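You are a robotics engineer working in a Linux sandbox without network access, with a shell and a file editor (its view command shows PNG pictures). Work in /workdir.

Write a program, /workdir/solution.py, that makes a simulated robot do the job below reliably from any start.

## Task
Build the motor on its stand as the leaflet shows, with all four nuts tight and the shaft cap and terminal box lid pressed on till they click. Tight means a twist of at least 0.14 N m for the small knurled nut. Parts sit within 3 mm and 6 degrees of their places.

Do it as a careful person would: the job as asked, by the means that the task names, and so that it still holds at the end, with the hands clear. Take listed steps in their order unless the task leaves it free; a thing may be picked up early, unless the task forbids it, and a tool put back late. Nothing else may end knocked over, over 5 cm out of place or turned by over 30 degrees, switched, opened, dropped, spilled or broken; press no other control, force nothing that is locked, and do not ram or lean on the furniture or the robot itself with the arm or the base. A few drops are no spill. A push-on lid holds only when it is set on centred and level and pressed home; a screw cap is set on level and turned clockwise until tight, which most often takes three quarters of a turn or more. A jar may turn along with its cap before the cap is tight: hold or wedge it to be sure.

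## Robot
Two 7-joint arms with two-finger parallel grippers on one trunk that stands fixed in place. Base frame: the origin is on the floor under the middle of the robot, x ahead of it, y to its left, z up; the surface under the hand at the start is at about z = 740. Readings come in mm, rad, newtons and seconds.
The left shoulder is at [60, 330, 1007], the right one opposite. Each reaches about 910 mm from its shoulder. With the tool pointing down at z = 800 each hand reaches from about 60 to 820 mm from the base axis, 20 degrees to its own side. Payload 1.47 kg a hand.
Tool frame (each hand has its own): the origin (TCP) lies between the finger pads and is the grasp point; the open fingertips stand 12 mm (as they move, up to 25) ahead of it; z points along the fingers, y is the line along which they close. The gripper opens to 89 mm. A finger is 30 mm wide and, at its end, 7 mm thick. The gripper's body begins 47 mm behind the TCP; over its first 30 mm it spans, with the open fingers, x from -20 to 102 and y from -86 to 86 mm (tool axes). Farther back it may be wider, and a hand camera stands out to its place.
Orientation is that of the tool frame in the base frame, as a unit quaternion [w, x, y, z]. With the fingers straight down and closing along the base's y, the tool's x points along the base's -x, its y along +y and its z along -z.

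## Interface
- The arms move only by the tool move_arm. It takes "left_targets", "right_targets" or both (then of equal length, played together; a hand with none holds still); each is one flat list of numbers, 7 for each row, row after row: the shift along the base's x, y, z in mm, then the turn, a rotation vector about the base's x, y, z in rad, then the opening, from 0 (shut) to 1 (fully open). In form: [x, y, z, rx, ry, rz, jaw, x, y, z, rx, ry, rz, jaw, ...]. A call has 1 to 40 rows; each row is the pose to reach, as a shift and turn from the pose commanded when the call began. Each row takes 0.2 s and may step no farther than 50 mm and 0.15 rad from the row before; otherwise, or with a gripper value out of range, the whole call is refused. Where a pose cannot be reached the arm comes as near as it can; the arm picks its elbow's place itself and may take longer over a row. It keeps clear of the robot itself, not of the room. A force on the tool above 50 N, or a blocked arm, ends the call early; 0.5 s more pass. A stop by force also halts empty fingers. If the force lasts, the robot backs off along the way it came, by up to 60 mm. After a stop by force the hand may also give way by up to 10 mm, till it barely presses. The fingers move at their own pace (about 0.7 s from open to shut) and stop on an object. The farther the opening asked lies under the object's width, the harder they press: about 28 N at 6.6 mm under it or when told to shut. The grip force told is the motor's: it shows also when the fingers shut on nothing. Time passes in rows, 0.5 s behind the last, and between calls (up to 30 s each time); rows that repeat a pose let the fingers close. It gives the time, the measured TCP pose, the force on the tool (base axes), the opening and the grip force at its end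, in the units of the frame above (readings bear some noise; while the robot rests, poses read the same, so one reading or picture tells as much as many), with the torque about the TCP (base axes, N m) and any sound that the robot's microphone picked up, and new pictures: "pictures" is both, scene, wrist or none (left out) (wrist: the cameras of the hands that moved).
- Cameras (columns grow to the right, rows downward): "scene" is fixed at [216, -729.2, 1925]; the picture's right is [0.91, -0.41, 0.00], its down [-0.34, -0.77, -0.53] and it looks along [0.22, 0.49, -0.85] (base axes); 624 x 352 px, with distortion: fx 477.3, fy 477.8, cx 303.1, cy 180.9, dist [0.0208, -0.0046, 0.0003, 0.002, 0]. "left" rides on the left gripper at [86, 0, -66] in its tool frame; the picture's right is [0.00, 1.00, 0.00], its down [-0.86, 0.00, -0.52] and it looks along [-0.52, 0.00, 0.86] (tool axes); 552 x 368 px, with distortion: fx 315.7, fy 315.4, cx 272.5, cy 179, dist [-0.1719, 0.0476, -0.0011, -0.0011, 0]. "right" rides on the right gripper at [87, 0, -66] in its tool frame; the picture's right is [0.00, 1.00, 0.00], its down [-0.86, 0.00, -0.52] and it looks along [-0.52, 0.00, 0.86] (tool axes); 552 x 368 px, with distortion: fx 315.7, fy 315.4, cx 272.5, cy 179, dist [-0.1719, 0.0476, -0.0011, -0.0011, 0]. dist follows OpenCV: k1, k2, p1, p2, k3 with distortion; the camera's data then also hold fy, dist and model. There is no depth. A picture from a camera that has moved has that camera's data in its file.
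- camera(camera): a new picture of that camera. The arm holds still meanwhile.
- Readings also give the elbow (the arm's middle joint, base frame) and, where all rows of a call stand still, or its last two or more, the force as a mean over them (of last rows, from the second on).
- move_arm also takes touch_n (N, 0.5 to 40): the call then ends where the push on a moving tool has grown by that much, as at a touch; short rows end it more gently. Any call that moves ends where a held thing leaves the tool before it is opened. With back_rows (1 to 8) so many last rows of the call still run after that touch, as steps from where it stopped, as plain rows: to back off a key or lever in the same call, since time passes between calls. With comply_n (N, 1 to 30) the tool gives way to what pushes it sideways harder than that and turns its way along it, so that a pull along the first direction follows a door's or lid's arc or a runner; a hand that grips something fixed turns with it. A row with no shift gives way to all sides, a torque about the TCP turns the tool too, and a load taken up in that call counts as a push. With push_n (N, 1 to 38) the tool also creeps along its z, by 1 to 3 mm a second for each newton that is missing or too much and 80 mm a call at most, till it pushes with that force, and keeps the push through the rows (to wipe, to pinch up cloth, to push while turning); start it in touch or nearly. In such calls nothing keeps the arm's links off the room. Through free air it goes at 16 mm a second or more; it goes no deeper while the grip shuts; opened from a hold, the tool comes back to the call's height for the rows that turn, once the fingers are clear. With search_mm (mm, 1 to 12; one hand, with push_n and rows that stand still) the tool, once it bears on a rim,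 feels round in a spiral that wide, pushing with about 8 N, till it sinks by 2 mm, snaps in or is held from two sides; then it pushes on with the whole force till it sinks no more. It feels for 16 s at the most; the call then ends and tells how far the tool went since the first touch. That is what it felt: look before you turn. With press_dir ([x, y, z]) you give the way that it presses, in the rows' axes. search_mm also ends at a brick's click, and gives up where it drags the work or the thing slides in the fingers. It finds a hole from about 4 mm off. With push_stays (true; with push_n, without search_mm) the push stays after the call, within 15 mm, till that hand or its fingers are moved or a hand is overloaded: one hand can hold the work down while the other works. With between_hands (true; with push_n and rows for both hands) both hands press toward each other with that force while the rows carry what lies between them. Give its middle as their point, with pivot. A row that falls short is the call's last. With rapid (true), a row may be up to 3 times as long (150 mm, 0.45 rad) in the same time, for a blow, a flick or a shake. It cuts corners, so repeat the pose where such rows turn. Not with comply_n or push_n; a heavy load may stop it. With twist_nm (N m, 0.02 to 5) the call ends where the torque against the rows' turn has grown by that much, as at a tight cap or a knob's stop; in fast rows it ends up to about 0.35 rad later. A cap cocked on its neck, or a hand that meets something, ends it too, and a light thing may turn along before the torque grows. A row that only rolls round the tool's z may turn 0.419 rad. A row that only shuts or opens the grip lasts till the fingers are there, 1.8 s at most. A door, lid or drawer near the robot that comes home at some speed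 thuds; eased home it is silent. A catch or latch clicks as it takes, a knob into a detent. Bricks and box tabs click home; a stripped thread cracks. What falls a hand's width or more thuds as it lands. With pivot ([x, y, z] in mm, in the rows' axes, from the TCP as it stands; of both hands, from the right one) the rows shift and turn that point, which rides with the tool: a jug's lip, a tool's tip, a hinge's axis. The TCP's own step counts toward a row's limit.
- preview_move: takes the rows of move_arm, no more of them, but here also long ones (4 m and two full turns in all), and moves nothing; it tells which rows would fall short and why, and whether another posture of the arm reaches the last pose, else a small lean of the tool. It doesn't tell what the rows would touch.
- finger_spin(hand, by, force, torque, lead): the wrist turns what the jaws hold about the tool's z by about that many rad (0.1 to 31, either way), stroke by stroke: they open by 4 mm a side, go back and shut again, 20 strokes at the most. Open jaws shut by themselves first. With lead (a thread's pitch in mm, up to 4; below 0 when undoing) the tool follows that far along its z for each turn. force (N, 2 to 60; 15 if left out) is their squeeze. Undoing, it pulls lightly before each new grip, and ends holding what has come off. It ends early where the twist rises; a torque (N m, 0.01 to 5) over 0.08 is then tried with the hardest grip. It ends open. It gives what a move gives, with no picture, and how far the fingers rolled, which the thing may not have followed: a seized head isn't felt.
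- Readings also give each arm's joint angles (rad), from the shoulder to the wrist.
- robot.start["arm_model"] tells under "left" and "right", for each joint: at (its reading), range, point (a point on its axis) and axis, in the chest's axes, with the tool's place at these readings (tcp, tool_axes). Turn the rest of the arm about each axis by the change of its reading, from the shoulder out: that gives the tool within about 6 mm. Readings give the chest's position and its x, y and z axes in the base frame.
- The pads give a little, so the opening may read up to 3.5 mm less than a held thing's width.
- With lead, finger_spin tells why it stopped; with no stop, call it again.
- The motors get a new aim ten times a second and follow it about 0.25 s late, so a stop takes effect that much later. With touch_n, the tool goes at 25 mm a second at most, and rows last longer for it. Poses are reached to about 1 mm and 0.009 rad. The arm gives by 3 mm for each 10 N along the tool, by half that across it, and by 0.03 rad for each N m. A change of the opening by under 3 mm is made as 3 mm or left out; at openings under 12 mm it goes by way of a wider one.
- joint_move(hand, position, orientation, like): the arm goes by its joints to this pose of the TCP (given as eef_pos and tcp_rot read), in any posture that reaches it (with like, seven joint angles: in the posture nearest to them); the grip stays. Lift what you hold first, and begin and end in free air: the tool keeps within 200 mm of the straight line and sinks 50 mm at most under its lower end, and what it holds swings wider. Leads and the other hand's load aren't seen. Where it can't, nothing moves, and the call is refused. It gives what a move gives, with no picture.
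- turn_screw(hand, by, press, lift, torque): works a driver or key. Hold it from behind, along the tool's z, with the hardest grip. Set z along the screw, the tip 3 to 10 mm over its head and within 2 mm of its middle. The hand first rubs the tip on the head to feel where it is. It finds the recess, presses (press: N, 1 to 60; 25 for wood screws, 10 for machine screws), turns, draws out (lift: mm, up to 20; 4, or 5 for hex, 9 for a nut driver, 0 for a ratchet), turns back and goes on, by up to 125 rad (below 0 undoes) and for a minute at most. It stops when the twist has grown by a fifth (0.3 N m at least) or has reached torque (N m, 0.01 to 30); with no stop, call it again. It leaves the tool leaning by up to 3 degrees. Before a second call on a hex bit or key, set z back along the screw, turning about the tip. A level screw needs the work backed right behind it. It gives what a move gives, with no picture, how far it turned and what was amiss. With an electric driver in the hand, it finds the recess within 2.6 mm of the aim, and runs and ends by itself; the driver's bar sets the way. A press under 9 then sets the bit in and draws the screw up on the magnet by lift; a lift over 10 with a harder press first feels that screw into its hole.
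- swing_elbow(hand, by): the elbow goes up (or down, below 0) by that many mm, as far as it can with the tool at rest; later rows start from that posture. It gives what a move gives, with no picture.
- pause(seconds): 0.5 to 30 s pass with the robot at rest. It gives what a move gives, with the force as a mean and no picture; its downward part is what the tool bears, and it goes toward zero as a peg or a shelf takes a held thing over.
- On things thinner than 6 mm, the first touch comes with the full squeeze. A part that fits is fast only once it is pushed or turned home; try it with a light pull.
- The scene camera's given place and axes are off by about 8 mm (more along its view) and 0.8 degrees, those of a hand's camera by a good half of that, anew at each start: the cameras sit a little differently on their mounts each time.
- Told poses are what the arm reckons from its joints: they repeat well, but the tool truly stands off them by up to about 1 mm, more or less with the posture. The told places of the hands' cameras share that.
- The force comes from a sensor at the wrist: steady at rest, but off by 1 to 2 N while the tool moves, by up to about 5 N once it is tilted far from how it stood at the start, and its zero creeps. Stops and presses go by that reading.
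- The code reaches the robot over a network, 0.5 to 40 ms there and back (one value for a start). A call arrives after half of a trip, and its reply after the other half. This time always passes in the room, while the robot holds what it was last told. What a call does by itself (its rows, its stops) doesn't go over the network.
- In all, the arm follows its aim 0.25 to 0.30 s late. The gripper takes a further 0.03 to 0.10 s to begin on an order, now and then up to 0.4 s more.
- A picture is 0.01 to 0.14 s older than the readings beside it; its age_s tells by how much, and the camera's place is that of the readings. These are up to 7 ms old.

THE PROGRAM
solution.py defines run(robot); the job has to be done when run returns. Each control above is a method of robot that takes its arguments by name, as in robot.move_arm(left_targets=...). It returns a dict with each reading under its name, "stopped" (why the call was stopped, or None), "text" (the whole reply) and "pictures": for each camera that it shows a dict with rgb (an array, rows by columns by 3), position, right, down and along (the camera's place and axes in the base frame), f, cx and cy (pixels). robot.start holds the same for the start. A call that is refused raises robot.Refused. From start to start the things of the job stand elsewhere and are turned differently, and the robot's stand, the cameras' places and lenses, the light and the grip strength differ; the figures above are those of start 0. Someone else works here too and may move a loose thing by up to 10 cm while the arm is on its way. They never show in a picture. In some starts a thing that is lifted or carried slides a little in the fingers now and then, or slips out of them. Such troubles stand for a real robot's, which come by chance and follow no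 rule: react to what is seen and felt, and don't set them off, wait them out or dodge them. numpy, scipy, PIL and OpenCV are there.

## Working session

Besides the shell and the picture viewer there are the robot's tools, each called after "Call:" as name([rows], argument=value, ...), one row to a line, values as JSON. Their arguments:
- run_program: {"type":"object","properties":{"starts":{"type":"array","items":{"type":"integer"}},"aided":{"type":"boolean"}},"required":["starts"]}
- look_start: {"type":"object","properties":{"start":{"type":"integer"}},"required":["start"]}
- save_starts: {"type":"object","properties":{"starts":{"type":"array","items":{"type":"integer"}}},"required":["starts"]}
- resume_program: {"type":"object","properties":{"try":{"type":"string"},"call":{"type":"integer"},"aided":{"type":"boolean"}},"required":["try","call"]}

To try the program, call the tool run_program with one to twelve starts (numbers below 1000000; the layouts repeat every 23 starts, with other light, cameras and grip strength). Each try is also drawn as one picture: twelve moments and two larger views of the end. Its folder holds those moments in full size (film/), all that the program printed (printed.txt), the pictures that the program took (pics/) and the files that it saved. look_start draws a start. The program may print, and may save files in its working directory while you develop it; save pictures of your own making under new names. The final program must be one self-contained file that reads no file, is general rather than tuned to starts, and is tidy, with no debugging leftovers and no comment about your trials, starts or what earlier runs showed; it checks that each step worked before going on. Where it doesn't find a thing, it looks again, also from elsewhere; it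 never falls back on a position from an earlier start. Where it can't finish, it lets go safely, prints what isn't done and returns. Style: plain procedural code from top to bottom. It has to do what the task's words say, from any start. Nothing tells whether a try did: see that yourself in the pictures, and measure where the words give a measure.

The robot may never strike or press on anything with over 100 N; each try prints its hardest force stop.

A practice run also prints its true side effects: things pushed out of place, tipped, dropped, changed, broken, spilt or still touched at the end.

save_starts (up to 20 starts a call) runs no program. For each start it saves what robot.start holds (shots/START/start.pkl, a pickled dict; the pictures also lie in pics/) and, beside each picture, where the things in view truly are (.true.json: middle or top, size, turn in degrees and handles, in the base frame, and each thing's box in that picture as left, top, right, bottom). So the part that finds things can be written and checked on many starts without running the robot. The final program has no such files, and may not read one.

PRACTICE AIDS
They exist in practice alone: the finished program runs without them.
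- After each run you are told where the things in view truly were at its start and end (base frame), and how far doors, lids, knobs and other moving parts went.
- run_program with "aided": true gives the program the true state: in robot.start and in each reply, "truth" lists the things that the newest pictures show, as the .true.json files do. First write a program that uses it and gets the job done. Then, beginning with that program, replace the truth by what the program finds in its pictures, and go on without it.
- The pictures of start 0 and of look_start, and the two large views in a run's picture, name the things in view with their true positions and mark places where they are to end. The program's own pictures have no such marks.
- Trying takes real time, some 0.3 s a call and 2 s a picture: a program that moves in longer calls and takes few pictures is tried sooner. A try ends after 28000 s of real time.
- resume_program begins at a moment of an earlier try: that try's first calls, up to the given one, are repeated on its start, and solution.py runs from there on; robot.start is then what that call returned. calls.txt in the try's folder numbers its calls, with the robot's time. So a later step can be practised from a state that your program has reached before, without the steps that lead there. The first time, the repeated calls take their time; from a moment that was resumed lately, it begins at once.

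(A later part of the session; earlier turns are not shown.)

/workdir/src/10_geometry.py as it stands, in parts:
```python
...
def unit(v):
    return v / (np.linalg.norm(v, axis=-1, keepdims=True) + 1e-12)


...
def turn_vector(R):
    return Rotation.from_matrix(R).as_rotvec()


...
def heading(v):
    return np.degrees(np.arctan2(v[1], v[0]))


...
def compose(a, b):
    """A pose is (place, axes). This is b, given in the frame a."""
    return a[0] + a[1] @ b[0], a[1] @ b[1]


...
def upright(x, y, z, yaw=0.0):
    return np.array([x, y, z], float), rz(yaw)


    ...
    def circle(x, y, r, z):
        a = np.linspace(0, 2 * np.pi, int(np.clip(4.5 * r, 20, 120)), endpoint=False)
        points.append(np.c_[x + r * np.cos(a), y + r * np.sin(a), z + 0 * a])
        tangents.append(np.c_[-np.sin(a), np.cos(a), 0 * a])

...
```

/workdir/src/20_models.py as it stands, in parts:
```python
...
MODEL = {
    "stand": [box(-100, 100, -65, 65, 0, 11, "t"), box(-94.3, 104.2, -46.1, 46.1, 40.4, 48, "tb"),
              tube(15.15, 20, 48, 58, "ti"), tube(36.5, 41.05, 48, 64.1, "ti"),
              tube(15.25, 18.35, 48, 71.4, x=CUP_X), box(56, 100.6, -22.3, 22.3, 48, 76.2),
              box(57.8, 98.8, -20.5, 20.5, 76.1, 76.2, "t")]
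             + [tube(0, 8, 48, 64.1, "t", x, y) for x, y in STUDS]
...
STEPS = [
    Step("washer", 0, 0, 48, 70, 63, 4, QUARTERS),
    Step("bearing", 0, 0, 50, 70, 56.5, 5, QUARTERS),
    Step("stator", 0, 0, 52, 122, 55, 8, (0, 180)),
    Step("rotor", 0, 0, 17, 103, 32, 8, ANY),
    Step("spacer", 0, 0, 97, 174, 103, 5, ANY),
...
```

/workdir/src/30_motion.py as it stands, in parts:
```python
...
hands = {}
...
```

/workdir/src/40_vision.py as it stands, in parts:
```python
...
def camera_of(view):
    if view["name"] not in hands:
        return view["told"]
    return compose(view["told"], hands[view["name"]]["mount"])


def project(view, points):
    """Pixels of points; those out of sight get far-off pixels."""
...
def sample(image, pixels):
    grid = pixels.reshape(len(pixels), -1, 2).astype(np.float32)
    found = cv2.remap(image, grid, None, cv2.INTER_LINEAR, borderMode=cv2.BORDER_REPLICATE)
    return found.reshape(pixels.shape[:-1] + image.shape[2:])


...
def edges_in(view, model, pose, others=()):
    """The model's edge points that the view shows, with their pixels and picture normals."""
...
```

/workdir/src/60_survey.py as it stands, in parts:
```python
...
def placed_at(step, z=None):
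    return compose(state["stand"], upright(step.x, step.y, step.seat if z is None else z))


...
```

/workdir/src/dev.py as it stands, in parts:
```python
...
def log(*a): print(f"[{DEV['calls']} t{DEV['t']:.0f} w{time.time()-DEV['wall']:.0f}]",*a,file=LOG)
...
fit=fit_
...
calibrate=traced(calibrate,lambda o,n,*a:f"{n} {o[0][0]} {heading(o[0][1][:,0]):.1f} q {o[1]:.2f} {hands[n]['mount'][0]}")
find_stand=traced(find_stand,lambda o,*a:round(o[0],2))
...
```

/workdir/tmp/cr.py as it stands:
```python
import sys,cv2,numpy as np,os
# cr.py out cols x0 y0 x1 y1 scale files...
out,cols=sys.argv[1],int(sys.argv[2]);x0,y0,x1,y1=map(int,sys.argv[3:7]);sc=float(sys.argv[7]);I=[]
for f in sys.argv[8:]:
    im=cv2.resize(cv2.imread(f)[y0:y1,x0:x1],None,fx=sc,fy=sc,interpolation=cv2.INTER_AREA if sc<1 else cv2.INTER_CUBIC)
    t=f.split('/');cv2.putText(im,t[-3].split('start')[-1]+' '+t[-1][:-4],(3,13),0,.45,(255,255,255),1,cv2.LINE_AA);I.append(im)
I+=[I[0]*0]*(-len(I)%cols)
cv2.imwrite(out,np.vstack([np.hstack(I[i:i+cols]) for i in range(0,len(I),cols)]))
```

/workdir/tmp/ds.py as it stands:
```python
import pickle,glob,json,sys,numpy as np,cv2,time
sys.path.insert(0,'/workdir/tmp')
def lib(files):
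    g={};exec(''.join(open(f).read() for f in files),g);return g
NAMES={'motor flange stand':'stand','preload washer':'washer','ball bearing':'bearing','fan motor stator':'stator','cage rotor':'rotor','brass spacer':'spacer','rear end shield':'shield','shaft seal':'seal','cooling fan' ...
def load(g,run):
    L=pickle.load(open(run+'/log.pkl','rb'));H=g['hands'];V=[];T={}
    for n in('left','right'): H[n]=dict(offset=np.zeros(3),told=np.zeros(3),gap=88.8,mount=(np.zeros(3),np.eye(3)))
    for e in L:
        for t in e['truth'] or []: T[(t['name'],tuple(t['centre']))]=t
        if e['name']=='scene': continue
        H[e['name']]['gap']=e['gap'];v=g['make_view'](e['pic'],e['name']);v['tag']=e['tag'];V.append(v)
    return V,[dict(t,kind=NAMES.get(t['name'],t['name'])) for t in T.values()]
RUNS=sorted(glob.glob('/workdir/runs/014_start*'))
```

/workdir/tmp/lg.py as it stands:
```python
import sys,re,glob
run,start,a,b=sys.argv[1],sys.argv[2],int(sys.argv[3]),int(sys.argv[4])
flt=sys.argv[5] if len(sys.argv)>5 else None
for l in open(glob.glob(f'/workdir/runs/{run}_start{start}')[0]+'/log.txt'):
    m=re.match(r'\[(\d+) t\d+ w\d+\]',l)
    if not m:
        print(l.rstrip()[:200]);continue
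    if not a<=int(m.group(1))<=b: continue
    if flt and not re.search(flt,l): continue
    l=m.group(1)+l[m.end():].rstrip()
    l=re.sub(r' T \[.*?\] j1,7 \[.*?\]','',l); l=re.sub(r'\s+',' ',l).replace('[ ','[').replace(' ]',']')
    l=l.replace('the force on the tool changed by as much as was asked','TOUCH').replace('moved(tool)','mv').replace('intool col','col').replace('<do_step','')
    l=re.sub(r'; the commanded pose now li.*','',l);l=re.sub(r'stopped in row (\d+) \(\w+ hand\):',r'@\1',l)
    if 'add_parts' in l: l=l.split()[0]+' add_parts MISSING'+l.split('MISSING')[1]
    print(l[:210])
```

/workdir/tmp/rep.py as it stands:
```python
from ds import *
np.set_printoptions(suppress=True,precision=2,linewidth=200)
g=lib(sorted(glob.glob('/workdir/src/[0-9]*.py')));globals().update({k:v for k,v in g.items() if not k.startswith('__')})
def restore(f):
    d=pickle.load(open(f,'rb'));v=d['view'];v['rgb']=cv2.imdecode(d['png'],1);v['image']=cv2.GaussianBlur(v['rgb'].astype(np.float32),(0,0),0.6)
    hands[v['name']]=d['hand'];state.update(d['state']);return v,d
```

```bash
cd /workdir; python3 tmp/lg.py 016 36 64 72 ; echo; python3 tmp/lg.py 016 36 176 183;  echo; python3 tmp/lg.py 016 36 246 252 | grep -v follow_st; echo; python3 tmp/lg.py 016 36 280 305 | grep -v "follow_st\|settle"; python3 tmp/lg.py 016 36 398 402
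```

```text
64 fit is_seated bearing q 0.84 n 179 mv [-0. -0.1 -0.3] z 49.8 lean 0.8 yaw -96.9 at [554.1 -0.9] col 1.00 TRUE-est [0.9 -0.1] z 50 tilt 0 yaw -52.0
64 ** is_seated bearing True
64 === STEP 2 stator
64 ** plan_grasp stator [443.9 431.7 740.] -> left 112 0 True
65 L travel<approach 21 p [444. 432.1 824.9] tip 72.8 yaw 112/0 gap 88.8 0N F [0.1 -0.3 0.1]
66 fit locate<approach stator q 0.40 n 573 mv [0.3 0.1 0.] z 0.0 lean 0.0 yaw 22.5 at [445.2 431.7] col 0.83 TRUE-est [0.8 0.3] z 0 tilt 0 yaw 22.0
67 L travel<look_at 14 p [421.8 400. 1019.3] tip 267.2 yaw 55/-15 gap 88.8 0N F [0.3 -0.1 -0.3]
68 add_parts MISSING []
68 ** plan_grasp stator [444.3 432.1 740.] -> left 112 0 True
69 L travel<approach 14 p [444.5 431.9 825.] tip 72.9 yaw 112/0 gap 88.8 0N F [0.3 -0.3 0.]
70 fit locate<approach stator q 0.43 n 573 mv [0.2 0.1 0.] z 0.0 lean 0.0 yaw 22.4 at [445. 431.6] col 0.81 TRUE-est [1. 0.4] z 0 tilt 0 yaw 22.0
71 L travel<look_at 14 p [423.2 399.6 1019.4] tip 267.3 yaw 55/-15 gap 88.8 0N F [0.3 -0.4 -0.1]
72 add_parts MISSING []
72 ** plan_grasp stator [444.2 431.5 740.] -> left 112 0 True

176 add_parts MISSING []
176 !! approach TROUBLE the stator wasn't found
176 ** recover
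176 ** plan_grasp stator [444.5 431.6 740.] -> left 112 0 True
177 L travel<approach 14 p [444.6 431.8 825.4] tip 73.3 yaw 112/0 gap 88.8 0N F [0.1 -0.1 0.2]
178 fit locate<approach stator q 0.46 n 573 mv [0.1 -0. -0.] z 0.0 lean 0.0 yaw 22.4 at [444.9 431.8] col 0.82 TRUE-est [1.1 0.2] z 0 tilt 0 yaw 22.0
178 ** approach
179 L grasp 1 p [444.4 432. 825.2] tip 73.1 yaw 112/0 gap 88.8 0N F [0.1 0. 0.2]
180 L settle<grasp 2 p [446.4 431.5 807.7] tip 55.6 yaw 112/0 gap 88.8 0N F [0.4 0.1 -0.1]
181 L settle<grasp 2 p [445.2 431.7 807.8] tip 55.7 yaw 112/0 gap 88.8 0N F [0.6 0.3 0.1]
182 L grasp 1 p [444.9 431.4 770.3] tip 18.2 yaw 112/0 gap 88.8 0N F [0.2 -0.3 -0.2]
183 L grasp 2 p [445. 431.7 770.6] tip 15.9 yaw 112/0 gap 82.1 28N F [2.6 0.5 -0.1]

246 fit measure_hold<line_up shield q 0.51 n 406 mv [-0.4 -0.1 -0.] z 170.0 lean 0.4 yaw -7.0 at [554.1 -1.] intool [-0.3 -0.1 51.6] col 1.00 TRUE-est [-0.1 1.] z 169 tilt 0 yaw -7.0
246 fit measure_hold<line_up shield q 0.52 n 406 mv [-0.2 -0.1 0.8] z 170.3 lean 0.4 yaw -7.0 at [554.1 -0.8] intool [-0.2 -0.1 51.4] col 1.00 TRUE-est [-0.1 0.8] z 169 tilt 0 yaw -7.0
246 ** measure_hold slid 0.0
247 R settle<line_up 2 p [555.5 -0.1 956.5] tip 192.5 yaw -97/0 gap 38.9 28N F [-0.6 0.3 -1.3]
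248 R lower<set_in 22 p [555.7 1.3 878.6] tip 114.6 yaw -97/0 gap 38.9 28N F [-0.3 0.2 -0.3] @22 TOUCH
248 ** lower shield foot 87.9
249 R rise<set_in 7 p [555.7 -0.4 960.2] tip 196.2 yaw -97/0 gap 38.9 28N F [-0.4 0.4 -1.5]
250 R travel<line_up 2 p [555.7 -0.3 960.1] tip 196.1 yaw -97/0 gap 38.9 27N F [-0.4 0.4 -1.4]
251 fit measure_hold<line_up shield q 0.30 n 406 mv [0. 0.2 0.] z 169.5 lean 0.3 yaw -7.3 at [555.2 -1.1] intool [-0.3 0.1 51.6] col 1.00 TRUE-est [-0.2 -0.9] z 165 tilt 1 yaw -8.0
251 fit measure_hold<line_up shield q 0.57 n 409 mv [-0. -0. -0.5] z 167.0 lean 0.8 yaw -7.4 at [554.9 -2.1] intool [-1.3 -0.1 54.1] col 1.00 TRUE-est [0.1 0.1] z 165 tilt 1 yaw -8.0
251 ** measure_hold slid 3.0
251 !! set_in TROUBLE the shield has slid in the fingers
251 ** plan_set_down (array([388., -140., 740.]), np.float64(-105.0))
252 R travel<set_down 14 p [388.8 -139.6 818.3] tip 54.3 yaw -104/-0 gap 38.9 28N F [-0.5 0.3 -1.2]

280 fit measure_hold<line_up nut q 0.49 n 70 mv [0.1 0.1 -0.] z 126.6 lean 0.3 yaw 23.2 at [582.5 -35.7] intool [0.4 0.1 38.] col 1.00 TRUE-est [-1.5 -0.3] z 127 tilt 1 yaw -14.0
280 fit measure_hold<line_up nut q 0.74 n 69 mv [0.1 0.1 -0.2] z 127.9 lean 2.1 yaw 23.3 at [582.1 -35.7] intool [0.8 0.1 36.8] col 1.00 TRUE-est [-1.1 -0.3] z 127 tilt 1 yaw -14.0
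280 ** measure_hold slid 2.4
283 R lower<set_in 5 p [586.3 -36.8 890.8] tip 125.8 yaw -7/-2 gap 20.5 28N F [-0.3 0.3 0.4] @4 TOUCH
283 ** lower nut foot 114.6
284 R roll<start_thread 13 p [585.2 -34.6 889.2] tip 124.2 yaw -303/-2 gap 20.0 28N F [-2.7 1.5 2.1]
285 R start_thread<set_in 4 p [585.2 -34.6 889.2] tip 124.2 yaw -303/-2 gap 20.0 28N F [-2.5 1.9 0.3] @4 TOUCH
286 R roll<screw_down 14 p [585.9 -36.6 890.1] tip 125.4 yaw -7/-2 gap 29.2 0N F [-0.6 0.1 0.2]
288 R roll<screw_down 14 p [583.5 -36.5 885.] tip 120.0 yaw -303/0 gap 20.0 17N F [-3.8 1.5 0.1]
289 R roll<screw_down 14 p [583.8 -37. 886.1] tip 121.4 yaw -7/0 gap 29.2 0N F [-0.6 0.6 -0.2]
290 R roll<screw_down 14 p [583.5 -36.4 884.9] tip 119.9 yaw -303/0 gap 20.5 17N F [-3.6 0.1 0.2]
291 R roll<screw_down 14 p [583.7 -36.3 886.4] tip 121.7 yaw -7/0 gap 29.7 0N F [-0.7 0.2 0.2]
292 R roll<screw_down 14 p [583.4 -36.4 885.3] tip 120.3 yaw -303/0 gap 20.7 18N F [-4.4 0.8 0.2]
293 R roll<screw_down 14 p [584.5 -36.8 886.4] tip 121.7 yaw -7/0 gap 29.2 0N F [-0.5 0.1 -0.1]
294 R roll<screw_down 14 p [584. -35.7 885.4] tip 120.4 yaw -303/0 gap 20.7 18N F [0.3 3.4 0.3]
295 R roll<screw_down 14 p [584.2 -37.1 886.2] tip 121.5 yaw -7/0 gap 29.2 0N F [-0.6 0.1 0.2]
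296 R roll<screw_down 14 p [583.8 -36.3 885.1] tip 120.1 yaw -303/0 gap 20.0 18N F [-0.5 2.5 0.3]
297 R roll<screw_down 14 p [584. -37.1 886.7] tip 122.0 yaw -7/0 gap 29.7 0N F [-0.5 -0.1 0.2]
298 R roll<screw_down 14 p [583.9 -35.8 885.7] tip 120.7 yaw -303/0 gap 20.0 17N F [0.7 3.2 0.2]
299 R roll<screw_down 14 p [583.7 -36.2 886.7] tip 122.0 yaw -7/0 gap 29.7 0N F [-0.4 0.4 0.3]
300 R roll<screw_down 14 p [583.4 -36.8 886.] tip 121.0 yaw -122/0 gap 20.0 17N F [-0.4 1. 0.] @8 the torque grew by the amount asked; the commanded pose is now the measured one
301 R screw_down<set_in finger_spin p [583.2 -36.7 886.] tip 121.4 yaw -146/-0 gap 31.3 0N F [-0.2 0.1 0.] fingers rolled: 0.175 | strokes: 2 | stopped: the twist at the wrist rose to the torque asked for
302 R let_go<set_in 2 p [583.2 -36.7 886.] tip 122.0 yaw -146/-0 gap 39.1 0N F [-0.2 0.3 0.]
303 R rise<let_go 3 p [583.3 -36.6 913.9] tip 149.9 yaw -146/-0 gap 39.1 0N F [-0.3 0. 0.]
303 ** set_in
304 fit is_seated nut q 0.82 n 102 mv [-0. 0. -0.4] z 110.4 lean 1.3 yaw -96.4 at [583.4 -36.5] col 1.00 TRUE-est [-0.4 0.5] z 108 tilt 0 yaw -37.0
304 ** is_seated nut False
304 === STEP 8 nut
304 ** plan_grasp nut [500.3 -256. 740.] -> right -165 0 True
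305 R travel<approach 14 p [501. -255.4 815.4] tip 50.8 yaw -165/0 gap 30.4 0N F [-0.4 0.2 0.3]
398 R travel<park 15 p [400.4 -420.2 1058.7] tip 294.1 yaw -335/0 gap 4.8 0N F [0.2 0. -0.4]
399 L travel<look_at 25 p [554.5 19.4 1018.1] tip 266.0 yaw 10/-15 gap 88.8 0N F [0.4 -0.2 -0.2]
400 add_parts MISSING ['nut']
401 L travel<look_at 16 p [591. -31.2 1011.6] tip 259.5 yaw 71/-8 gap 88.8 0N F [0.3 0.2 0.2] left hand out of reach, approached as far as the arm can: row 11 (row 11: joint 1 at its end (1 is at the shoulder);
401 !! recover TROUBLE the left hand didn't get to where it was sent
402 L travel<park 15 p [400.5 419.7 1059.4] tip 307.3 yaw 120/0 gap 88.8 0N F [0.7 -0.2 0.1]
402 END 10
```

```bash
cd /workdir; python3 tmp/lg.py 016 40 76 99 | grep -v "follow_st\|settle"; echo; python3 tmp/lg.py 016 42 50 64| grep -v "settle";  echo; python3 tmp/lg.py 016 42 121 134 | grep -v "follow_st\|settle"; echo; python3 tmp/lg.py 016 42 149 156 | grep -v "follow_st\|settle"
```

```text
76 R travel<park 18 p [399.6 -420.8 1058.8] tip 294.7 yaw -44/0 gap 38.0 0N F [0.2 0.2 -0.2]
77 L travel<approach 15 p [612.2 155.9 824.6] tip 72.5 yaw 49/0 gap 88.8 0N F [-0.2 -0.1 0.1]
78 fit locate<approach stator q 0.50 n 541 mv [0. -0.1 -0.] z 0.0 lean 0.0 yaw 49.6 at [613.6 157.2] col 0.82 TRUE-est [-0.6 -1.2] z 0 tilt 0 yaw -40.0
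78 ** approach
79 L grasp 1 p [612.3 155.8 824.9] tip 72.8 yaw 49/0 gap 88.8 0N F [-0.1 -0.2 -0.1]
82 L grasp 1 p [612.6 156.6 768.5] tip 16.4 yaw 50/0 gap 88.8 0N F [0.7 -0.1 0.7]
83 L grasp 2 p [612.8 156.2 768.9] tip 14.1 yaw 50/0 gap 81.8 21N F [2.9 -1.8 0.5]
84 L rise<grasp 4 p [613.2 156.7 804.9] tip 45.6 yaw 50/0 gap 66.7 0N F [0.1 0.4 0.3] @4 the held thing left the tool; the commanded pose is now the measured one
84 !! grasp TROUBLE the stator slipped out of the fingers
85 L recover 2 p [613.1 156.7 804.9] tip 47.8 yaw 50/0 gap 74.9 0N F [0.2 0.4 0.3]
86 L rise<recover 5 p [613. 156.9 855.] tip 97.9 yaw 50/0 gap 74.9 0N F [-0.1 -0.1 0.2]
87 L travel<look_at 10 p [576.8 142.3 1018.2] tip 266.1 yaw 23/-15 gap 88.8 0N F [0.2 -0.3 -0.5]
88 add_parts MISSING []
88 ** recover
88 ** plan_grasp stator [612.3 157.2 740.] -> left 50 0 True
89 L travel<approach 11 p [611.8 156.3 824.5] tip 72.4 yaw 50/0 gap 88.8 0N F [0. 0.3 0.]
90 fit locate<approach stator q 0.55 n 541 mv [0.2 0. -0.] z 0.0 lean 0.0 yaw 49.7 at [612.5 157.4] col 0.79 TRUE-est [-0.5 -1.4] z 0 tilt 0 yaw -40.0
90 ** approach
91 L grasp 1 p [611.9 156.2 824.8] tip 72.7 yaw 50/0 gap 88.8 0N F [0.1 0.2 0.1]
94 L grasp 1 p [612.3 156.5 768.9] tip 16.8 yaw 50/0 gap 88.8 0N F [0.3 -0.2 0.2]
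95 L grasp 2 p [611.9 156.6 769.7] tip 14.9 yaw 50/0 gap 81.8 20N F [-1.1 0.4 0.8]
96 L rise<grasp 4 p [611.7 156.8 804.1] tip 49.3 yaw 50/0 gap 81.8 21N F [0. 0.2 -6.9]
96 ** grasp
97 L travel<line_up 14 p [631.5 -27.2 894.1] tip 139.3 yaw 89/0 gap 81.8 21N F [-0.1 -0.1 -7.1]
98 fit measure_hold<line_up stator q 0.22 n 348 mv [0.2 0.3 -0.] z 124.5 lean 0.3 yaw 88.9 at [631.7 -26.4] intool [0.1 0.3 29.7] col 0.60 TRUE-est [-0.7 -0.6] z 119 tilt 0 yaw 0.0
98 fit measure_hold<line_up stator q 0.51 n 374 mv [0.7 0.2 0.5] z 120.9 lean 1.2 yaw 89.8 at [631.8 -26.2] intool [-0. 0.2 33.2] col 0.86 TRUE-est [-0.8 -0.8] z 119 tilt 0 yaw 0.0
98 ** measure_hold slid 4.0
98 !! set_in TROUBLE the stator has slid in the fingers
98 ** plan_set_down (array([508., 408., 740.]), np.float64(135.0))
99 L travel<set_down 21 p [506.6 408.2 797.3] tip 42.5 yaw 135/-1 gap 81.8 20N F [-0.2 -0.5 -6.7]

50 fit is_seated washer q 0.42 n 106 mv [0.1 -0.2 0.9] z 56.1 lean 4.2 yaw -89.3 at [632.3 -9.3] col 0.49 TRUE-est [1.7 0.3] z 48 tilt 0 yaw -101.0
50 ** is_seated washer False
50 === STEP 1 bearing
50 ** plan_grasp bearing [425.3 96.4 740.] -> left 0 0 True
51 R travel<park 19 p [399.6 -420. 1058.9] tip 294.7 yaw -43/0 gap 36.4 0N F [-0.2 -0.1 -0.2]
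52 L travel<approach 16 p [425.9 96.9 802.5] tip 38.6 yaw -0/-1 gap 40.0 0N F [0.1 -0.1 0.3]
53 fit locate<approach bearing q 0.02 n 150 mv [-0. 0.1 -0.] z 0.0 lean 0.0 yaw 0.0 at [439.7 82.] col 0.00 TRUE-est [36.3 -32.] z 0 tilt 0 yaw 7.0
54 L travel<look_at 9 p [386.9 92.9 1019.5] tip 267.2 yaw 7/-15 gap 88.3 0N F [0. -0.4 0.2]
55 add_parts MISSING []
55 ** plan_grasp bearing [485.8 38.9 740.] -> left 45 0 True
56 L travel<approach 14 p [486.6 39.3 801.6] tip 37.8 yaw 45/0 gap 40.5 0N F [-0.4 -0.1 0.1]
57 fit locate<approach bearing q 0.97 n 179 mv [0. -0.1 -0.] z 0.0 lean 0.0 yaw 0.0 at [486.6 38.8] col 1.00 TRUE-est [0.4 1.2] z 0 tilt 0 yaw 5.0
57 ** approach
58 L grasp 1 p [486.7 39.1 802.1] tip 38.3 yaw 45/0 gap 40.5 0N F [0. -0.3 0.]
63 L grasp 1 p [490. 38.5 782.8] tip 19.0 yaw 46/0 gap 40.5 0N F [0. 0.3 0.3] @1 TOUCH
63 !! grasp TROUBLE the fingers met something beside the bearing
64 L recover 2 p [490. 38.2 782.9] tip 20.0 yaw 46/0 gap 48.4 0N F [0. -0.2 0.1]

121 fit is_seated stator q 0.49 n 542 mv [0.2 -0.1 -1.5] z 51.5 lean 0.9 yaw -89.2 at [632.2 -9.6] col 0.84 TRUE-est [1.8 -0.4] z 52 tilt 0 yaw -179.0
121 ** is_seated stator True
121 === STEP 3 rotor
121 ** plan_grasp rotor [673.6 255.7 749.] -> left 120 0 True
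122 L travel<approach 12 p [675. 255.6 945.] tip 184.2 yaw 120/0 gap 60.1 0N F [0. 0.1 0.1]
123 fit locate<approach rotor q 0.62 n 258 mv [0.1 -0. -0.] z 9.0 lean 0.0 yaw 0.0 at [673.3 255.3] col 0.95 TRUE-est [0.7 -0.3] z 9 tilt 0 yaw -101.0
123 ** approach
124 L grasp 1 p [675. 255.5 945.1] tip 180.1 yaw 120/0 gap 17.6 0N F [0. -0.1 0.]
126 L grasp 2 p [675.1 256. 887.9] tip 122.9 yaw 120/0 gap 17.6 0N F [-0.3 0. -0.1]
127 L grasp 2 p [675.1 255.9 888.1] tip 123.3 yaw 120/0 gap 7.6 27N F [-0.4 -0.1 0.4]
128 L rise<grasp 5 p [674.6 255.9 943.5] tip 179.2 yaw 120/0 gap 0.0 22N F [-0.5 -0.2 -0.2] @5 the held thing left the tool; the commanded pose is now the measured one
128 !! grasp TROUBLE the rotor slipped out of the fingers
129 L travel<look_at 14 p [642.1 233.9 1017.9] tip 265.8 yaw 33/-15 gap 88.8 0N F [0.3 -0.3 -0.3]
130 add_parts MISSING []
130 ** recover
130 ** plan_grasp rotor [674.2 254.8 749.] -> left 30 0 True
131 L travel<approach 5 p [675. 255.7 946.3] tip 185.5 yaw 30/0 gap 60.1 0N F [-0.4 -0.2 0.3]
132 fit locate<approach rotor q 0.52 n 258 mv [0.3 -0.1 -0.] z 9.0 lean 0.0 yaw 0.0 at [673.9 255.2] col 0.95 TRUE-est [0.1 -0.2] z 9 tilt 0 yaw -105.0
132 ** approach
133 L grasp 1 p [675. 255.7 946.1] tip 181.1 yaw 30/0 gap 17.6 0N F [-0.2 -0.2 0.2]

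152 L grasp 1 p [605.2 361.6 767.1] tip 2.3 yaw 30/0 gap 27.2 0N F [-0.1 -0.2 0.3]
153 L grasp 2 p [605.1 361.6 767.] tip 2.0 yaw 30/0 gap 16.0 27N F [0.1 -0.4 0.2]
154 L rise<grasp 4 p [604.8 361.8 802.] tip 37.0 yaw 30/0 gap 16.0 26N F [-0.2 -0.3 0.]
154 ** grasp
155 L travel<line_up 18 p [608.7 311.6 958.3] tip 193.9 yaw 26/0 gap 2.4 0N F [-0.1 -0.5 0.] @7 the held thing left the tool; the commanded pose is now the measured one
155 !! set_in TROUBLE the spacer slipped out of the fingers
156 L travel<look_at 4 p [577.9 287. 1019.2] tip 267.1 yaw 38/-15 gap 88.8 0N F [0.1 -0.5 -0.1]
```

```bash
cd /workdir; python3 tmp/lg.py 016 43 103 110 | grep -v "follow_st\|settle"; echo; python3 tmp/lg.py 016 43 156 168| grep -v "settle";  echo; python3 tmp/lg.py 016 45 176 186 | grep -v "follow_st\|settle"; echo; grep -h "\*\* lower" runs/016_*/log.txt | awk '{a[$6]=a[$6]" "$8} END{for(k in a)print k,a[k]}' | cut -c1-330
```

```text
105 L grasp 1 p [720.7 108.3 766.3] tip 1.5 yaw 15/0 gap 27.2 0N F [0. -0.1 0.2]
106 L grasp 2 p [720.6 108.4 766.2] tip 1.2 yaw 15/0 gap 16.8 27N F [0. -0.1 0.2]
107 L rise<grasp 4 p [720.6 108.2 801.2] tip 36.2 yaw 15/0 gap 16.8 27N F [-0.1 0. 0.]
107 ** grasp
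108 L travel<line_up 15 p [478.6 -8.3 940.3] tip 175.3 yaw -8/-0 gap 16.8 27N F [0. -0.1 -0.1]
109 fit measure_hold<line_up spacer q 0.47 n 49 mv [-0.5 0.1 -0.] z 174.1 lean 0.2 yaw -22.6 at [478. -8.1] intool [-0.2 0.1 26.5] col 1.00 TRUE-est [-0. 0.1] z 174 tilt 1 yaw -61.0
109 fit measure_hold<line_up spacer q 0.69 n 49 mv [0.1 0. 0.1] z 171.9 lean 5.6 yaw -22.7 at [480.8 -8.5] intool [-3. 0. 28.6] col 1.00 TRUE-est [-2.8 0.5] z 174 tilt 1 yaw -61.0
109 ** measure_hold slid 6.8
109 !! set_in TROUBLE the spacer has slid in the fingers
109 ** plan_set_down (array([624., 112., 740.]), np.float64(105.0))
110 L travel<set_down 25 p [624.6 110.6 792.9] tip 27.9 yaw 105/-6 gap 16.8 26N F [-0.2 -0.1 -0.1]

157 R lower<set_in 22 p [479.2 -10.2 874.1] tip 110.1 yaw -53/0 gap 38.9 27N F [-1.8 -1.9 5.7]
157 ** lower shield foot 84.0
158 R let_go<set_in 2 p [479.2 -10.3 874.1] tip 111.0 yaw -53/0 gap 46.5 0N F [0. -1. 0.]
159 R rise<let_go 7 p [478.7 -9.9 956.7] tip 193.6 yaw -53/0 gap 46.5 0N F [0. -0.7 -0.2]
159 ** set_in
160 fit is_seated shield q 0.80 n 562 mv [-0.4 0.2 0.7] z 84.3 lean 0.1 yaw 37.2 at [478.5 -9.3] col 1.00 TRUE-est [-0.5 0.3] z 84 tilt 0 yaw 127.0
160 ** is_seated shield True
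160 === STEP 7 nut
160 ** plan_grasp nut [336.9 -180.2 740.] -> right -60 0 True
161 R travel<approach 12 p [337. -180.8 815.2] tip 50.6 yaw -60/0 gap 30.5 0N F [0. -0.6 0.2]
162 fit locate<approach nut q 0.04 n 102 mv [-0.1 0.3 0.] z 0.0 lean 0.0 yaw 0.0 at [348.4 -194.6] col 0.08 TRUE-est [15.6 -40.4] z -4 tilt 108 yaw -139.0
163 R travel<look_at 14 p [299.1 -172.2 1018.4] tip 266.2 yaw -12/-15 gap 88.5 0N F [0.7 -0.6 0.5]
164 add_parts MISSING []
164 ** plan_grasp nut [357.7 -234.4 740.] -> right -150 0 True
165 R travel<approach 26 p [357.6 -234.4 815.8] tip 51.2 yaw -150/0 gap 30.8 0N F [0.2 -0.5 0.1]
166 fit locate<approach nut q 0.28 n 101 mv [0.5 -0.2 -0.] z 0.0 lean 0.0 yaw 0.0 at [364.5 -230.2] col 0.87 TRUE-est [-4.5 -1.8] z -4 tilt 90 yaw -153.0
167 R travel<look_at 23 p [322.2 -219.5 1018.6] tip 266.5 yaw -22/-15 gap 88.8 0N F [0.5 -0.6 0.3]
168 add_parts MISSING []
168 ** plan_grasp nut [358.7 -234. 740.] -> right -150 0 True

176 fit locate<approach spacer q 0.80 n 71 mv [0.2 0.1 -0.] z 0.0 lean 0.0 yaw 0.0 at [374.6 133.4] col 1.00 TRUE-est [0.4 -0.4] z 0 tilt 0 yaw -63.0
176 ** approach
177 L grasp 1 p [379.6 132.7 801.8] tip 37.0 yaw 180/15 gap 27.4 0N F [0.3 0. 0.]
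180 L grasp 1 p [381.1 132.1 768.9] tip 4.1 yaw 180/15 gap 27.4 0N F [0.6 -0.3 0.3]
181 L grasp 2 p [381.2 132.1 768.9] tip 3.9 yaw 180/15 gap 15.8 28N F [0.7 -0.2 0.3]
182 L rise<grasp 4 p [381.2 132.2 803.9] tip 38.9 yaw 180/15 gap 15.8 28N F [0.5 -0.3 0.]
182 ** grasp
182 ** plan_set_down (array([420., -16., 740.]), np.float64(90.0))
183 L travel<set_down 26 p [396.7 67.1 960.9] tip 196.4 yaw 141/15 gap 2.5 0N F [0.6 -0.3 0.] heard: thud | @12 the held thing left the tool; the commanded pose is now the measured one
183 !! set_down TROUBLE the spacer slipped out of the fingers
184 L travel<look_at 22 p [351.9 70.1 1019.1] tip 267.0 yaw 2/-15 gap 88.9 0N F [0.5 0.1 0.1]
185 add_parts MISSING []
185 ** recover
185 ** plan_grasp spacer [424.1 114.6 740.] -> left 225 0 True
186 L travel<approach 21 p [402.5 100.1 973.7] tip 208.9 yaw 158/-4 gap 26.6 0N F [0.7 0.3 -0.2]

rotor  17.7 56.4 60.2 59.6 0.9 49.8 49.8 49.9 -8.4 50.0 49.4 49.3 -8.1 49.1 49.0 48.8 -8.6 49.1 48.9 49.3 -8.3 49.3 49.2 49.0 -8.9 49.0 49.1 48.3 -8.6 18.5 18.5 23.3 17.6 59.1 59.4 59.5 1.1 48.9 48.8 51.1 -7.7 17.6
spacer  96.8 97.5 96.8 -1.6 97.9 96.8
nut  114.6 114.4 114.9 114.9 114.2 114.6 114.5 -0.2 122.3 -0.4 123.0 -0.2 122.3 -0.6 123.1 0.2 0.0 113.8 1.0 0.8 0.7 0.1
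washer  60.1 59.1 59.2 59.6 60.1 60.7 59.4 59.4
shield  87.9 0.9 85.1 -0.2 84.0 83.6 84.0 84.2
stator  51.9 52.2 51.8 1.5 52.3 51.8 51.5 52.1 -0.1 52.5
bearing  55.7 105.7 55.9 54.6 55.1 -0.4 105.2 55.3 104.8 55.0 55.5 105.6 54.2 104.5
```

```bash
cd /workdir/tmp; cat > t1.py <<'E'
from rep import *
for d in sorted(glob.glob('/workdir/runs/016_start*')):
    out={}
    for f in sorted(glob.glob(d+'/dbg/*.pkl'))[:16]:
        v,_=restore(f);im=v['image'];r,g_,b=cv2.split(np.log(im+12));m=(r-g_<-0.15)&(b-g_<0.15)
        raw=v['rgb'].astype(np.float32);hp=im-cv2.GaussianBlur(im,(0,0),2)
        gx=np.linalg.norm(im[:,2:]-im[:,:-2],axis=2)/2;me=cv2.erode(m.astype(np.uint8),np.ones((7,7)))[:,1:-1]>0
        out.setdefault(v['name'],[]).append(np.r_[np.median(im[m],axis=0),np.percentile(gx[me],90),np.percentile(gx,99.5)])
    print(d[-2:],*[f"{n} {np.median(o,0).round(1)} green {np.array(o)[:,1].min():.0f}-{np.array(o)[:,1].max():.0f}" for n,o in out.items()])
E
python3 t1.py; cd ../runs; python3 ../tmp/cr.py ../tmp/o.jpg 4 402 250 702 550 1.0 016_start{36,37,39,40,41,42,43,45}/dbg/*is_seated_washer*.jpg; cat 016_start43/printed.txt
```

```text
35 right [52.6 72.4 74.8  2.3 49.9] green 66-76 left [49.5 69.4 68.   2.4 54.4] green 61-79
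36 right [50.8 72.3 69.6  3.  50.1] green 69-78 left [50.3 72.  68.9  1.7 41.9] green 68-81
37 right [73.1 98.5 94.1  1.8 58.4] green 90-108 left [70.1 95.3 89.   2.2 57.7] green 91-102
38 right [49.2 68.2 64.2  1.5 37. ] green 60-76
39 right [56.3 75.1 69.5  2.5 55. ] green 69-82 left [46.8 64.3 59.8  3.4 52.6] green 61-69
40 right [54.1 74.  70.4  1.6 52.8] green 67-80 left [53.9 71.6 67.5  1.4 46.6] green 57-86
41 right [44.4 62.2 62.7  1.8 53.6] green 56-67 left [59.  76.8 72.3  1.5 65.9] green 66-86
42 right [53.3 68.5 62.8  2.7 49.9] green 62-72 left [47.2 66.5 63.6  1.8 53.5] green 62-72
43 right [55.5 74.6 71.5  1.6 51.8] green 69-82 left [66.8 91.4 85.6  1.9 53.1] green 89-100
44 right [52.4 71.8 68.1  1.7 52.5] green 64-82 left [46.5 64.9 62.2  2.3 38.9] green 57-72
45 right [55.  70.5 65.7  1.9 39.4] green 65-80 left [52.7 73.6 72.6  2.  47.5] green 64-78
49 right [47.7 61.8 55.1  2.5 50.1] green 60-67
Not done: nut, nut, nut, nut, seal, fan, cap, lid, capacitor (the nut wasn't found).
```

View /workdir/tmp/o.jpg

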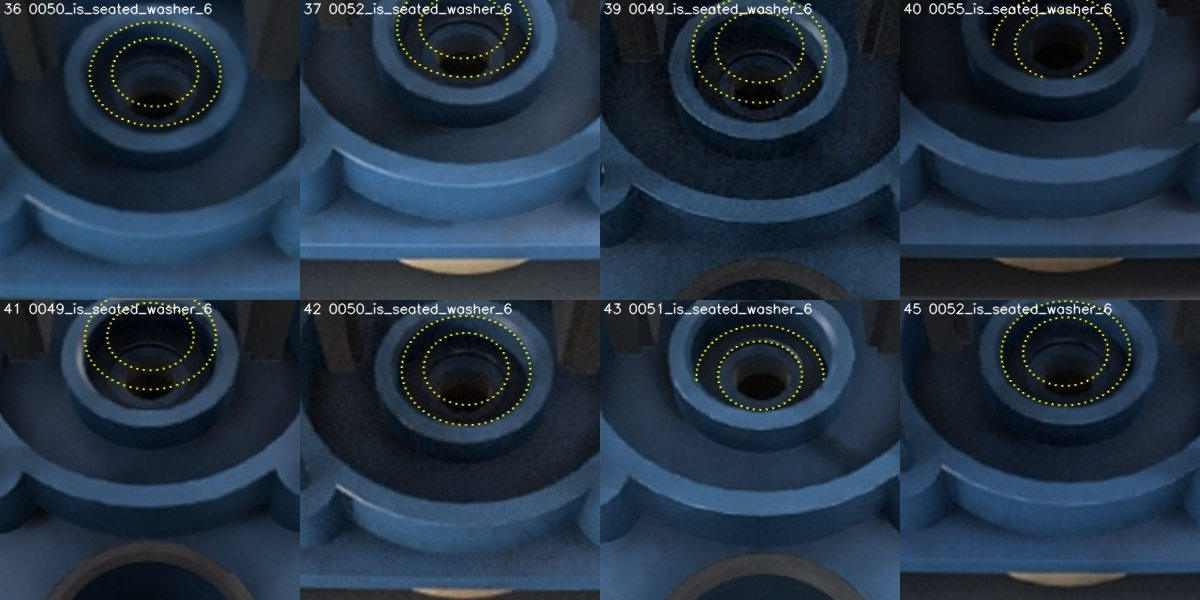

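```bash
cd /workdir/tmp; cat > t38.py <<'E'
from rep import *
vs=[]
for c in (4,6,8,10,12):
    v,d=restore(f'/workdir/runs/016_start38/dbg/{c:04d}.pkl');vs.append(v)
hands['right']['mount']=upright(0,0,0)
s,st=find_stand(vs[:1])
for it in range(4):
    found,share=calibrate('right',vs,st,10);print(found[0],heading(found[1][:,0]),share,hands['right']['mount'][0],np.degrees(turn_vector(hands['right']['mount'][1])))
    for v in vs:
        p,q=fit([v],MODEL['stand'],found,(3,3,3,1,1,1));print('   ',q,p[0]-found[0],np.degrees(turn_vector(p[1]@found[1].T)),v['lens'],v['dist'])
    if it==0: keep=found,hands['right']['mount']
    st=found
found,hands['right']['mount']=keep
ims=[]
for v in vs[1:3]:
    u=edges_in(v,MODEL['stand'],found)[1];im=cv2.resize(v['rgb'][:,:,::-1],None,fx=3,fy=3,interpolation=cv2.INTER_CUBIC)
    for q in u[::2]: cv2.circle(im,tuple(int(t) for t in ((q+.5)*3-.5)*16),10,(0,255,255),-1,cv2.LINE_AA,4)
    ims.append(im[60:900,330:1230])
cv2.imwrite('/workdir/tmp/o.jpg',ims[0])
E
python3 t38.py
```

```text
[587.05  53.01 740.  ] -99.96030486270571 0.3540156202279781 [2.52 2.79 8.72] [ 0.67 -1.02 -0.05]
    0.6764489939060947 [-4.16 -1.82  5.67] [-0.48  1.35  0.11] [315.7 315.4 272.5 179. ] [-0.17  0.05 -0.   -0.    0.  ]
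    0.3976834038527317 [-0.48  0.37  4.42] [ 0.79  1.25 -0.09] [315.7 315.4 272.5 179. ] [-0.17  0.05 -0.   -0.    0.  ]
    0.4015564491099081 [-1.46  0.71 -1.1 ] [0.81 1.39 0.03] [315.7 315.4 272.5 179. ] [-0.17  0.05 -0.   -0.    0.  ]
    0.36533343819260866 [-0.51  1.65  0.3 ] [1.58 0.08 0.03] [315.7 315.4 272.5 179. ] [-0.17  0.05 -0.   -0.    0.  ]
    0.6700253757866139 [1.04 0.04 7.82] [ 0.   -0.84 -0.08] [315.7 315.4 272.5 179. ] [-0.17  0.05 -0.   -0.    0.  ]
[587.    52.51 740.  ] -100.5890214217275 0.6476658209412635 [ 1.55 -3.29 15.98] [-0.12 -0.67  0.76]
    0.6819929464317528 [-1.16 -0.04  0.55] [0.   0.89 0.08] [315.7 315.4 272.5 179. ] [-0.17  0.05 -0.   -0.    0.  ]
    0.6278631183197071 [-0.28  0.06 -0.4 ] [0.22 0.35 0.1 ] [315.7 315.4 272.5 179. ] [-0.17  0.05 -0.   -0.    0.  ]
    0.6793350790175449 [-0.28  0.2   0.03] [0.15 0.42 0.07] [315.7 315.4 272.5 179. ] [-0.17  0.05 -0.   -0.    0.  ]
    0.6600184968257659 [-0.4  -0.01 -0.09] [ 0.1   0.27 -0.1 ] [315.7 315.4 272.5 179. ] [-0.17  0.05 -0.   -0.    0.  ]
    0.6682937389534068 [-0.08  0.17 -0.02] [ 0.07  0.13 -0.08] [315.7 315.4 272.5 179. ] [-0.17  0.05 -0.   -0.    0.  ]
[587.    52.51 740.  ] -100.5873742720772 0.6498236371902736 [ 1.55 -3.29 15.98] [-0.12 -0.67  0.76]
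    0.6783507335861361 [-1.17 -0.05  0.56] [-0.01  0.91  0.08] [315.7 315.4 272.5 179. ] [-0.17  0.05 -0.   -0.    0.  ]
    0.6266965736247214 [-0.26  0.06 -0.41] [0.23 0.35 0.1 ] [315.7 315.4 272.5 179. ] [-0.17  0.05 -0.   -0.    0.  ]
    0.6781454070321711 [-0.27  0.21  0.04] [0.14 0.42 0.07] [315.7 315.4 272.5 179. ] [-0.17  0.05 -0.   -0.    0.  ]
    0.6589900633498988 [-0.4 -0.  -0.1] [ 0.11  0.28 -0.1 ] [315.7 315.4 272.5 179. ] [-0.17  0.05 -0.   -0.    0.  ]
    0.6708441155138892 [-0.07  0.18 -0.03] [ 0.08  0.12 -0.08] [315.7 315.4 272.5 179. ] [-0.17  0.05 -0.   -0.    0.  ]
[587.    52.51 740.01] -100.59260911966734 0.6485131489838101 [ 1.55 -3.28 15.98] [-0.12 -0.67  0.76]
    0.6848148046502126 [-1.16 -0.03  0.52] [0.01 0.9  0.08] [315.7 315.4 272.5 179. ] [-0.17  0.05 -0.   -0.    0.  ]
    0.6279778671375897 [-0.28  0.06 -0.41] [0.23 0.36 0.1 ] [315.7 315.4 272.5 179. ] [-0.17  0.05 -0.   -0.    0.  ]
    0.6778225462703538 [-0.28  0.21  0.03] [0.15 0.42 0.07] [315.7 315.4 272.5 179. ] [-0.17  0.05 -0.   -0.    0.  ]
    0.6601992952414564 [-0.38 -0.   -0.09] [ 0.1   0.26 -0.1 ] [315.7 315.4 272.5 179. ] [-0.17  0.05 -0.   -0.    0.  ]
    0.6712633936227184 [-0.06  0.16 -0.02] [ 0.07  0.11 -0.08] [315.7 315.4 272.5 179. ] [-0.17  0.05 -0.   -0.    0.  ]
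```

View /workdir/tmp/o.jpg

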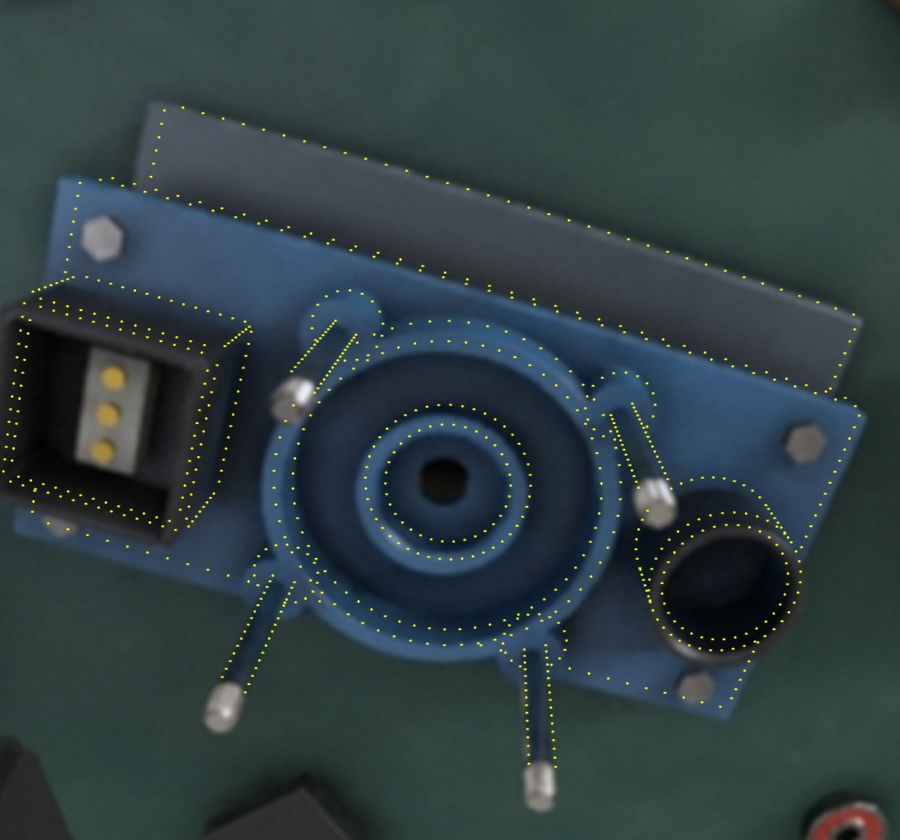

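```bash
cd /workdir/tmp; cat > t2.py <<'E'
from rep import *
import re
S=[]
for d in sorted(glob.glob('/workdir/runs/016_start*')):
    first=True
    for l in open(d+'/log.txt'):
        m=re.match(r'\[(\d+) .*fit (measure_hold<line_up|is_seated<do_step) rotor',l)
        if m and (first or 'seated' in l) and d[-2:] not in('37',):
            v,dd=restore(f'{d}/dbg/{int(m.group(1)):04d}.pkl')
            if 'hold' in l: first=False;pose=compose(v['tool'],dd['hand']['held'])
            else: pose=placed_at(STEPS[3])
            S.append((v,dict(dd['hand']),pose,'hold' in l,d[-2:]))
print([(s[3],s[4]) for s in S])
def resp(r,z,sel,arc):
    out=[]
    for v,h,pose,hold,_ in S:
        if hold!=sel: continue
        hands[v['name']]=h;eye=camera_of(v)[0];t=np.arctan2(*(eye-pose[0])[1::-1])
        a=t+np.radians(arc);P=np.c_[r*np.cos(a),r*np.sin(a),z+0*a]+pose[0];T=np.c_[-np.sin(a),np.cos(a),0*a]
        u=project(v,P);n=unit(project(v,P+.1*T)-u)[:,::-1]*(1,-1)
        c=np.linalg.norm(sample(v['image'],u+.7*n)-sample(v['image'],u-.7*n),axis=1);out.append(np.mean(c/(c+8)))
    return np.mean(out)
for sel in(True,False):
  for name,R,Z,arc in(('top',np.arange(16,23,.1),np.arange(62,74,.25),np.arange(-150,151,5)),('bot',np.arange(18,23,.1),np.arange(36,46,.25),np.arange(-70,71,5)),('end',np.arange(2,5,.1),np.arange(140,149,.25),np.arange(-180,180,15))):
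    M=np.array([[resp(r,z,sel,arc) for z in Z] for r in R]);pk=(M==ndimage.maximum_filter(M,5))
    print(sel,name,[(round(R[i],1),Z[j],round(M[i,j],2)) for i,j in sorted(zip(*np.nonzero(pk)),key=lambda q:-M[q])[:4]])
ims=[]
for v,h,pose,hold,st in S[:6]:
    hands[v['name']]=h;sc=3;im=cv2.resize((255*(v['rgb'][:,:,::-1]/255.)**.7).astype(np.uint8),None,fx=sc,fy=sc,interpolation=cv2.INTER_CUBIC)
    a=np.linspace(0,6.28,24)
    for r,z in((4,145),(4,106),(5,106),(6.85,76)):
        for q in project(v,np.c_[r*np.cos(a),r*np.sin(a),z+0*a]+pose[0]): cv2.circle(im,tuple(int(t) for t in ((q+.5)*sc-.5)*16),10,(0,255,255),-1,cv2.LINE_AA,4)
    ims.append(im[::-1,::-1][100:900,700:950])
cv2.imwrite('o.jpg',np.hstack(ims))
E
python3 t2.py 2>&1 | sed 's/np.float64//g;s/np.float32//g'
```

```text
[(True, '36'), (False, '36'), (True, '39'), (True, '40'), (False, '40'), (True, '41'), (False, '41'), (True, '42'), (False, '42'), (True, '43'), (False, '43'), (True, '45'), (False, '45')]
True top [((20.3), (64.5), (0.77)), ((18.9), (67.5), (0.75)), ((22.9), (71.75), (0.48)), ((16.0), (73.75), (0.42))]
True bot [((22.1), (45.0), (0.73)), ((21.6), (43.25), (0.73)), ((22.4), (39.75), (0.55)), ((18.5), (45.5), (0.33))]
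True end [((2.8), (146.0), (0.64)), ((2.0), (142.5), (0.58)), ((4.1), (144.25), (0.53)), ((4.1), (145.0), (0.52))]
False top [((18.8), (69.75), (0.89)), ((22.9), (73.75), (0.75))]
False bot [((18.0), (45.75), (0.69)), ((18.3), (36.0), (0.69)), ((18.0), (43.25), (0.67)), ((19.5), (41.75), (0.67))]
False end [((3.8), (145.0), (0.8)), ((3.3), (146.0), (0.77)), ((2.0), (140.0), (0.64))]
```

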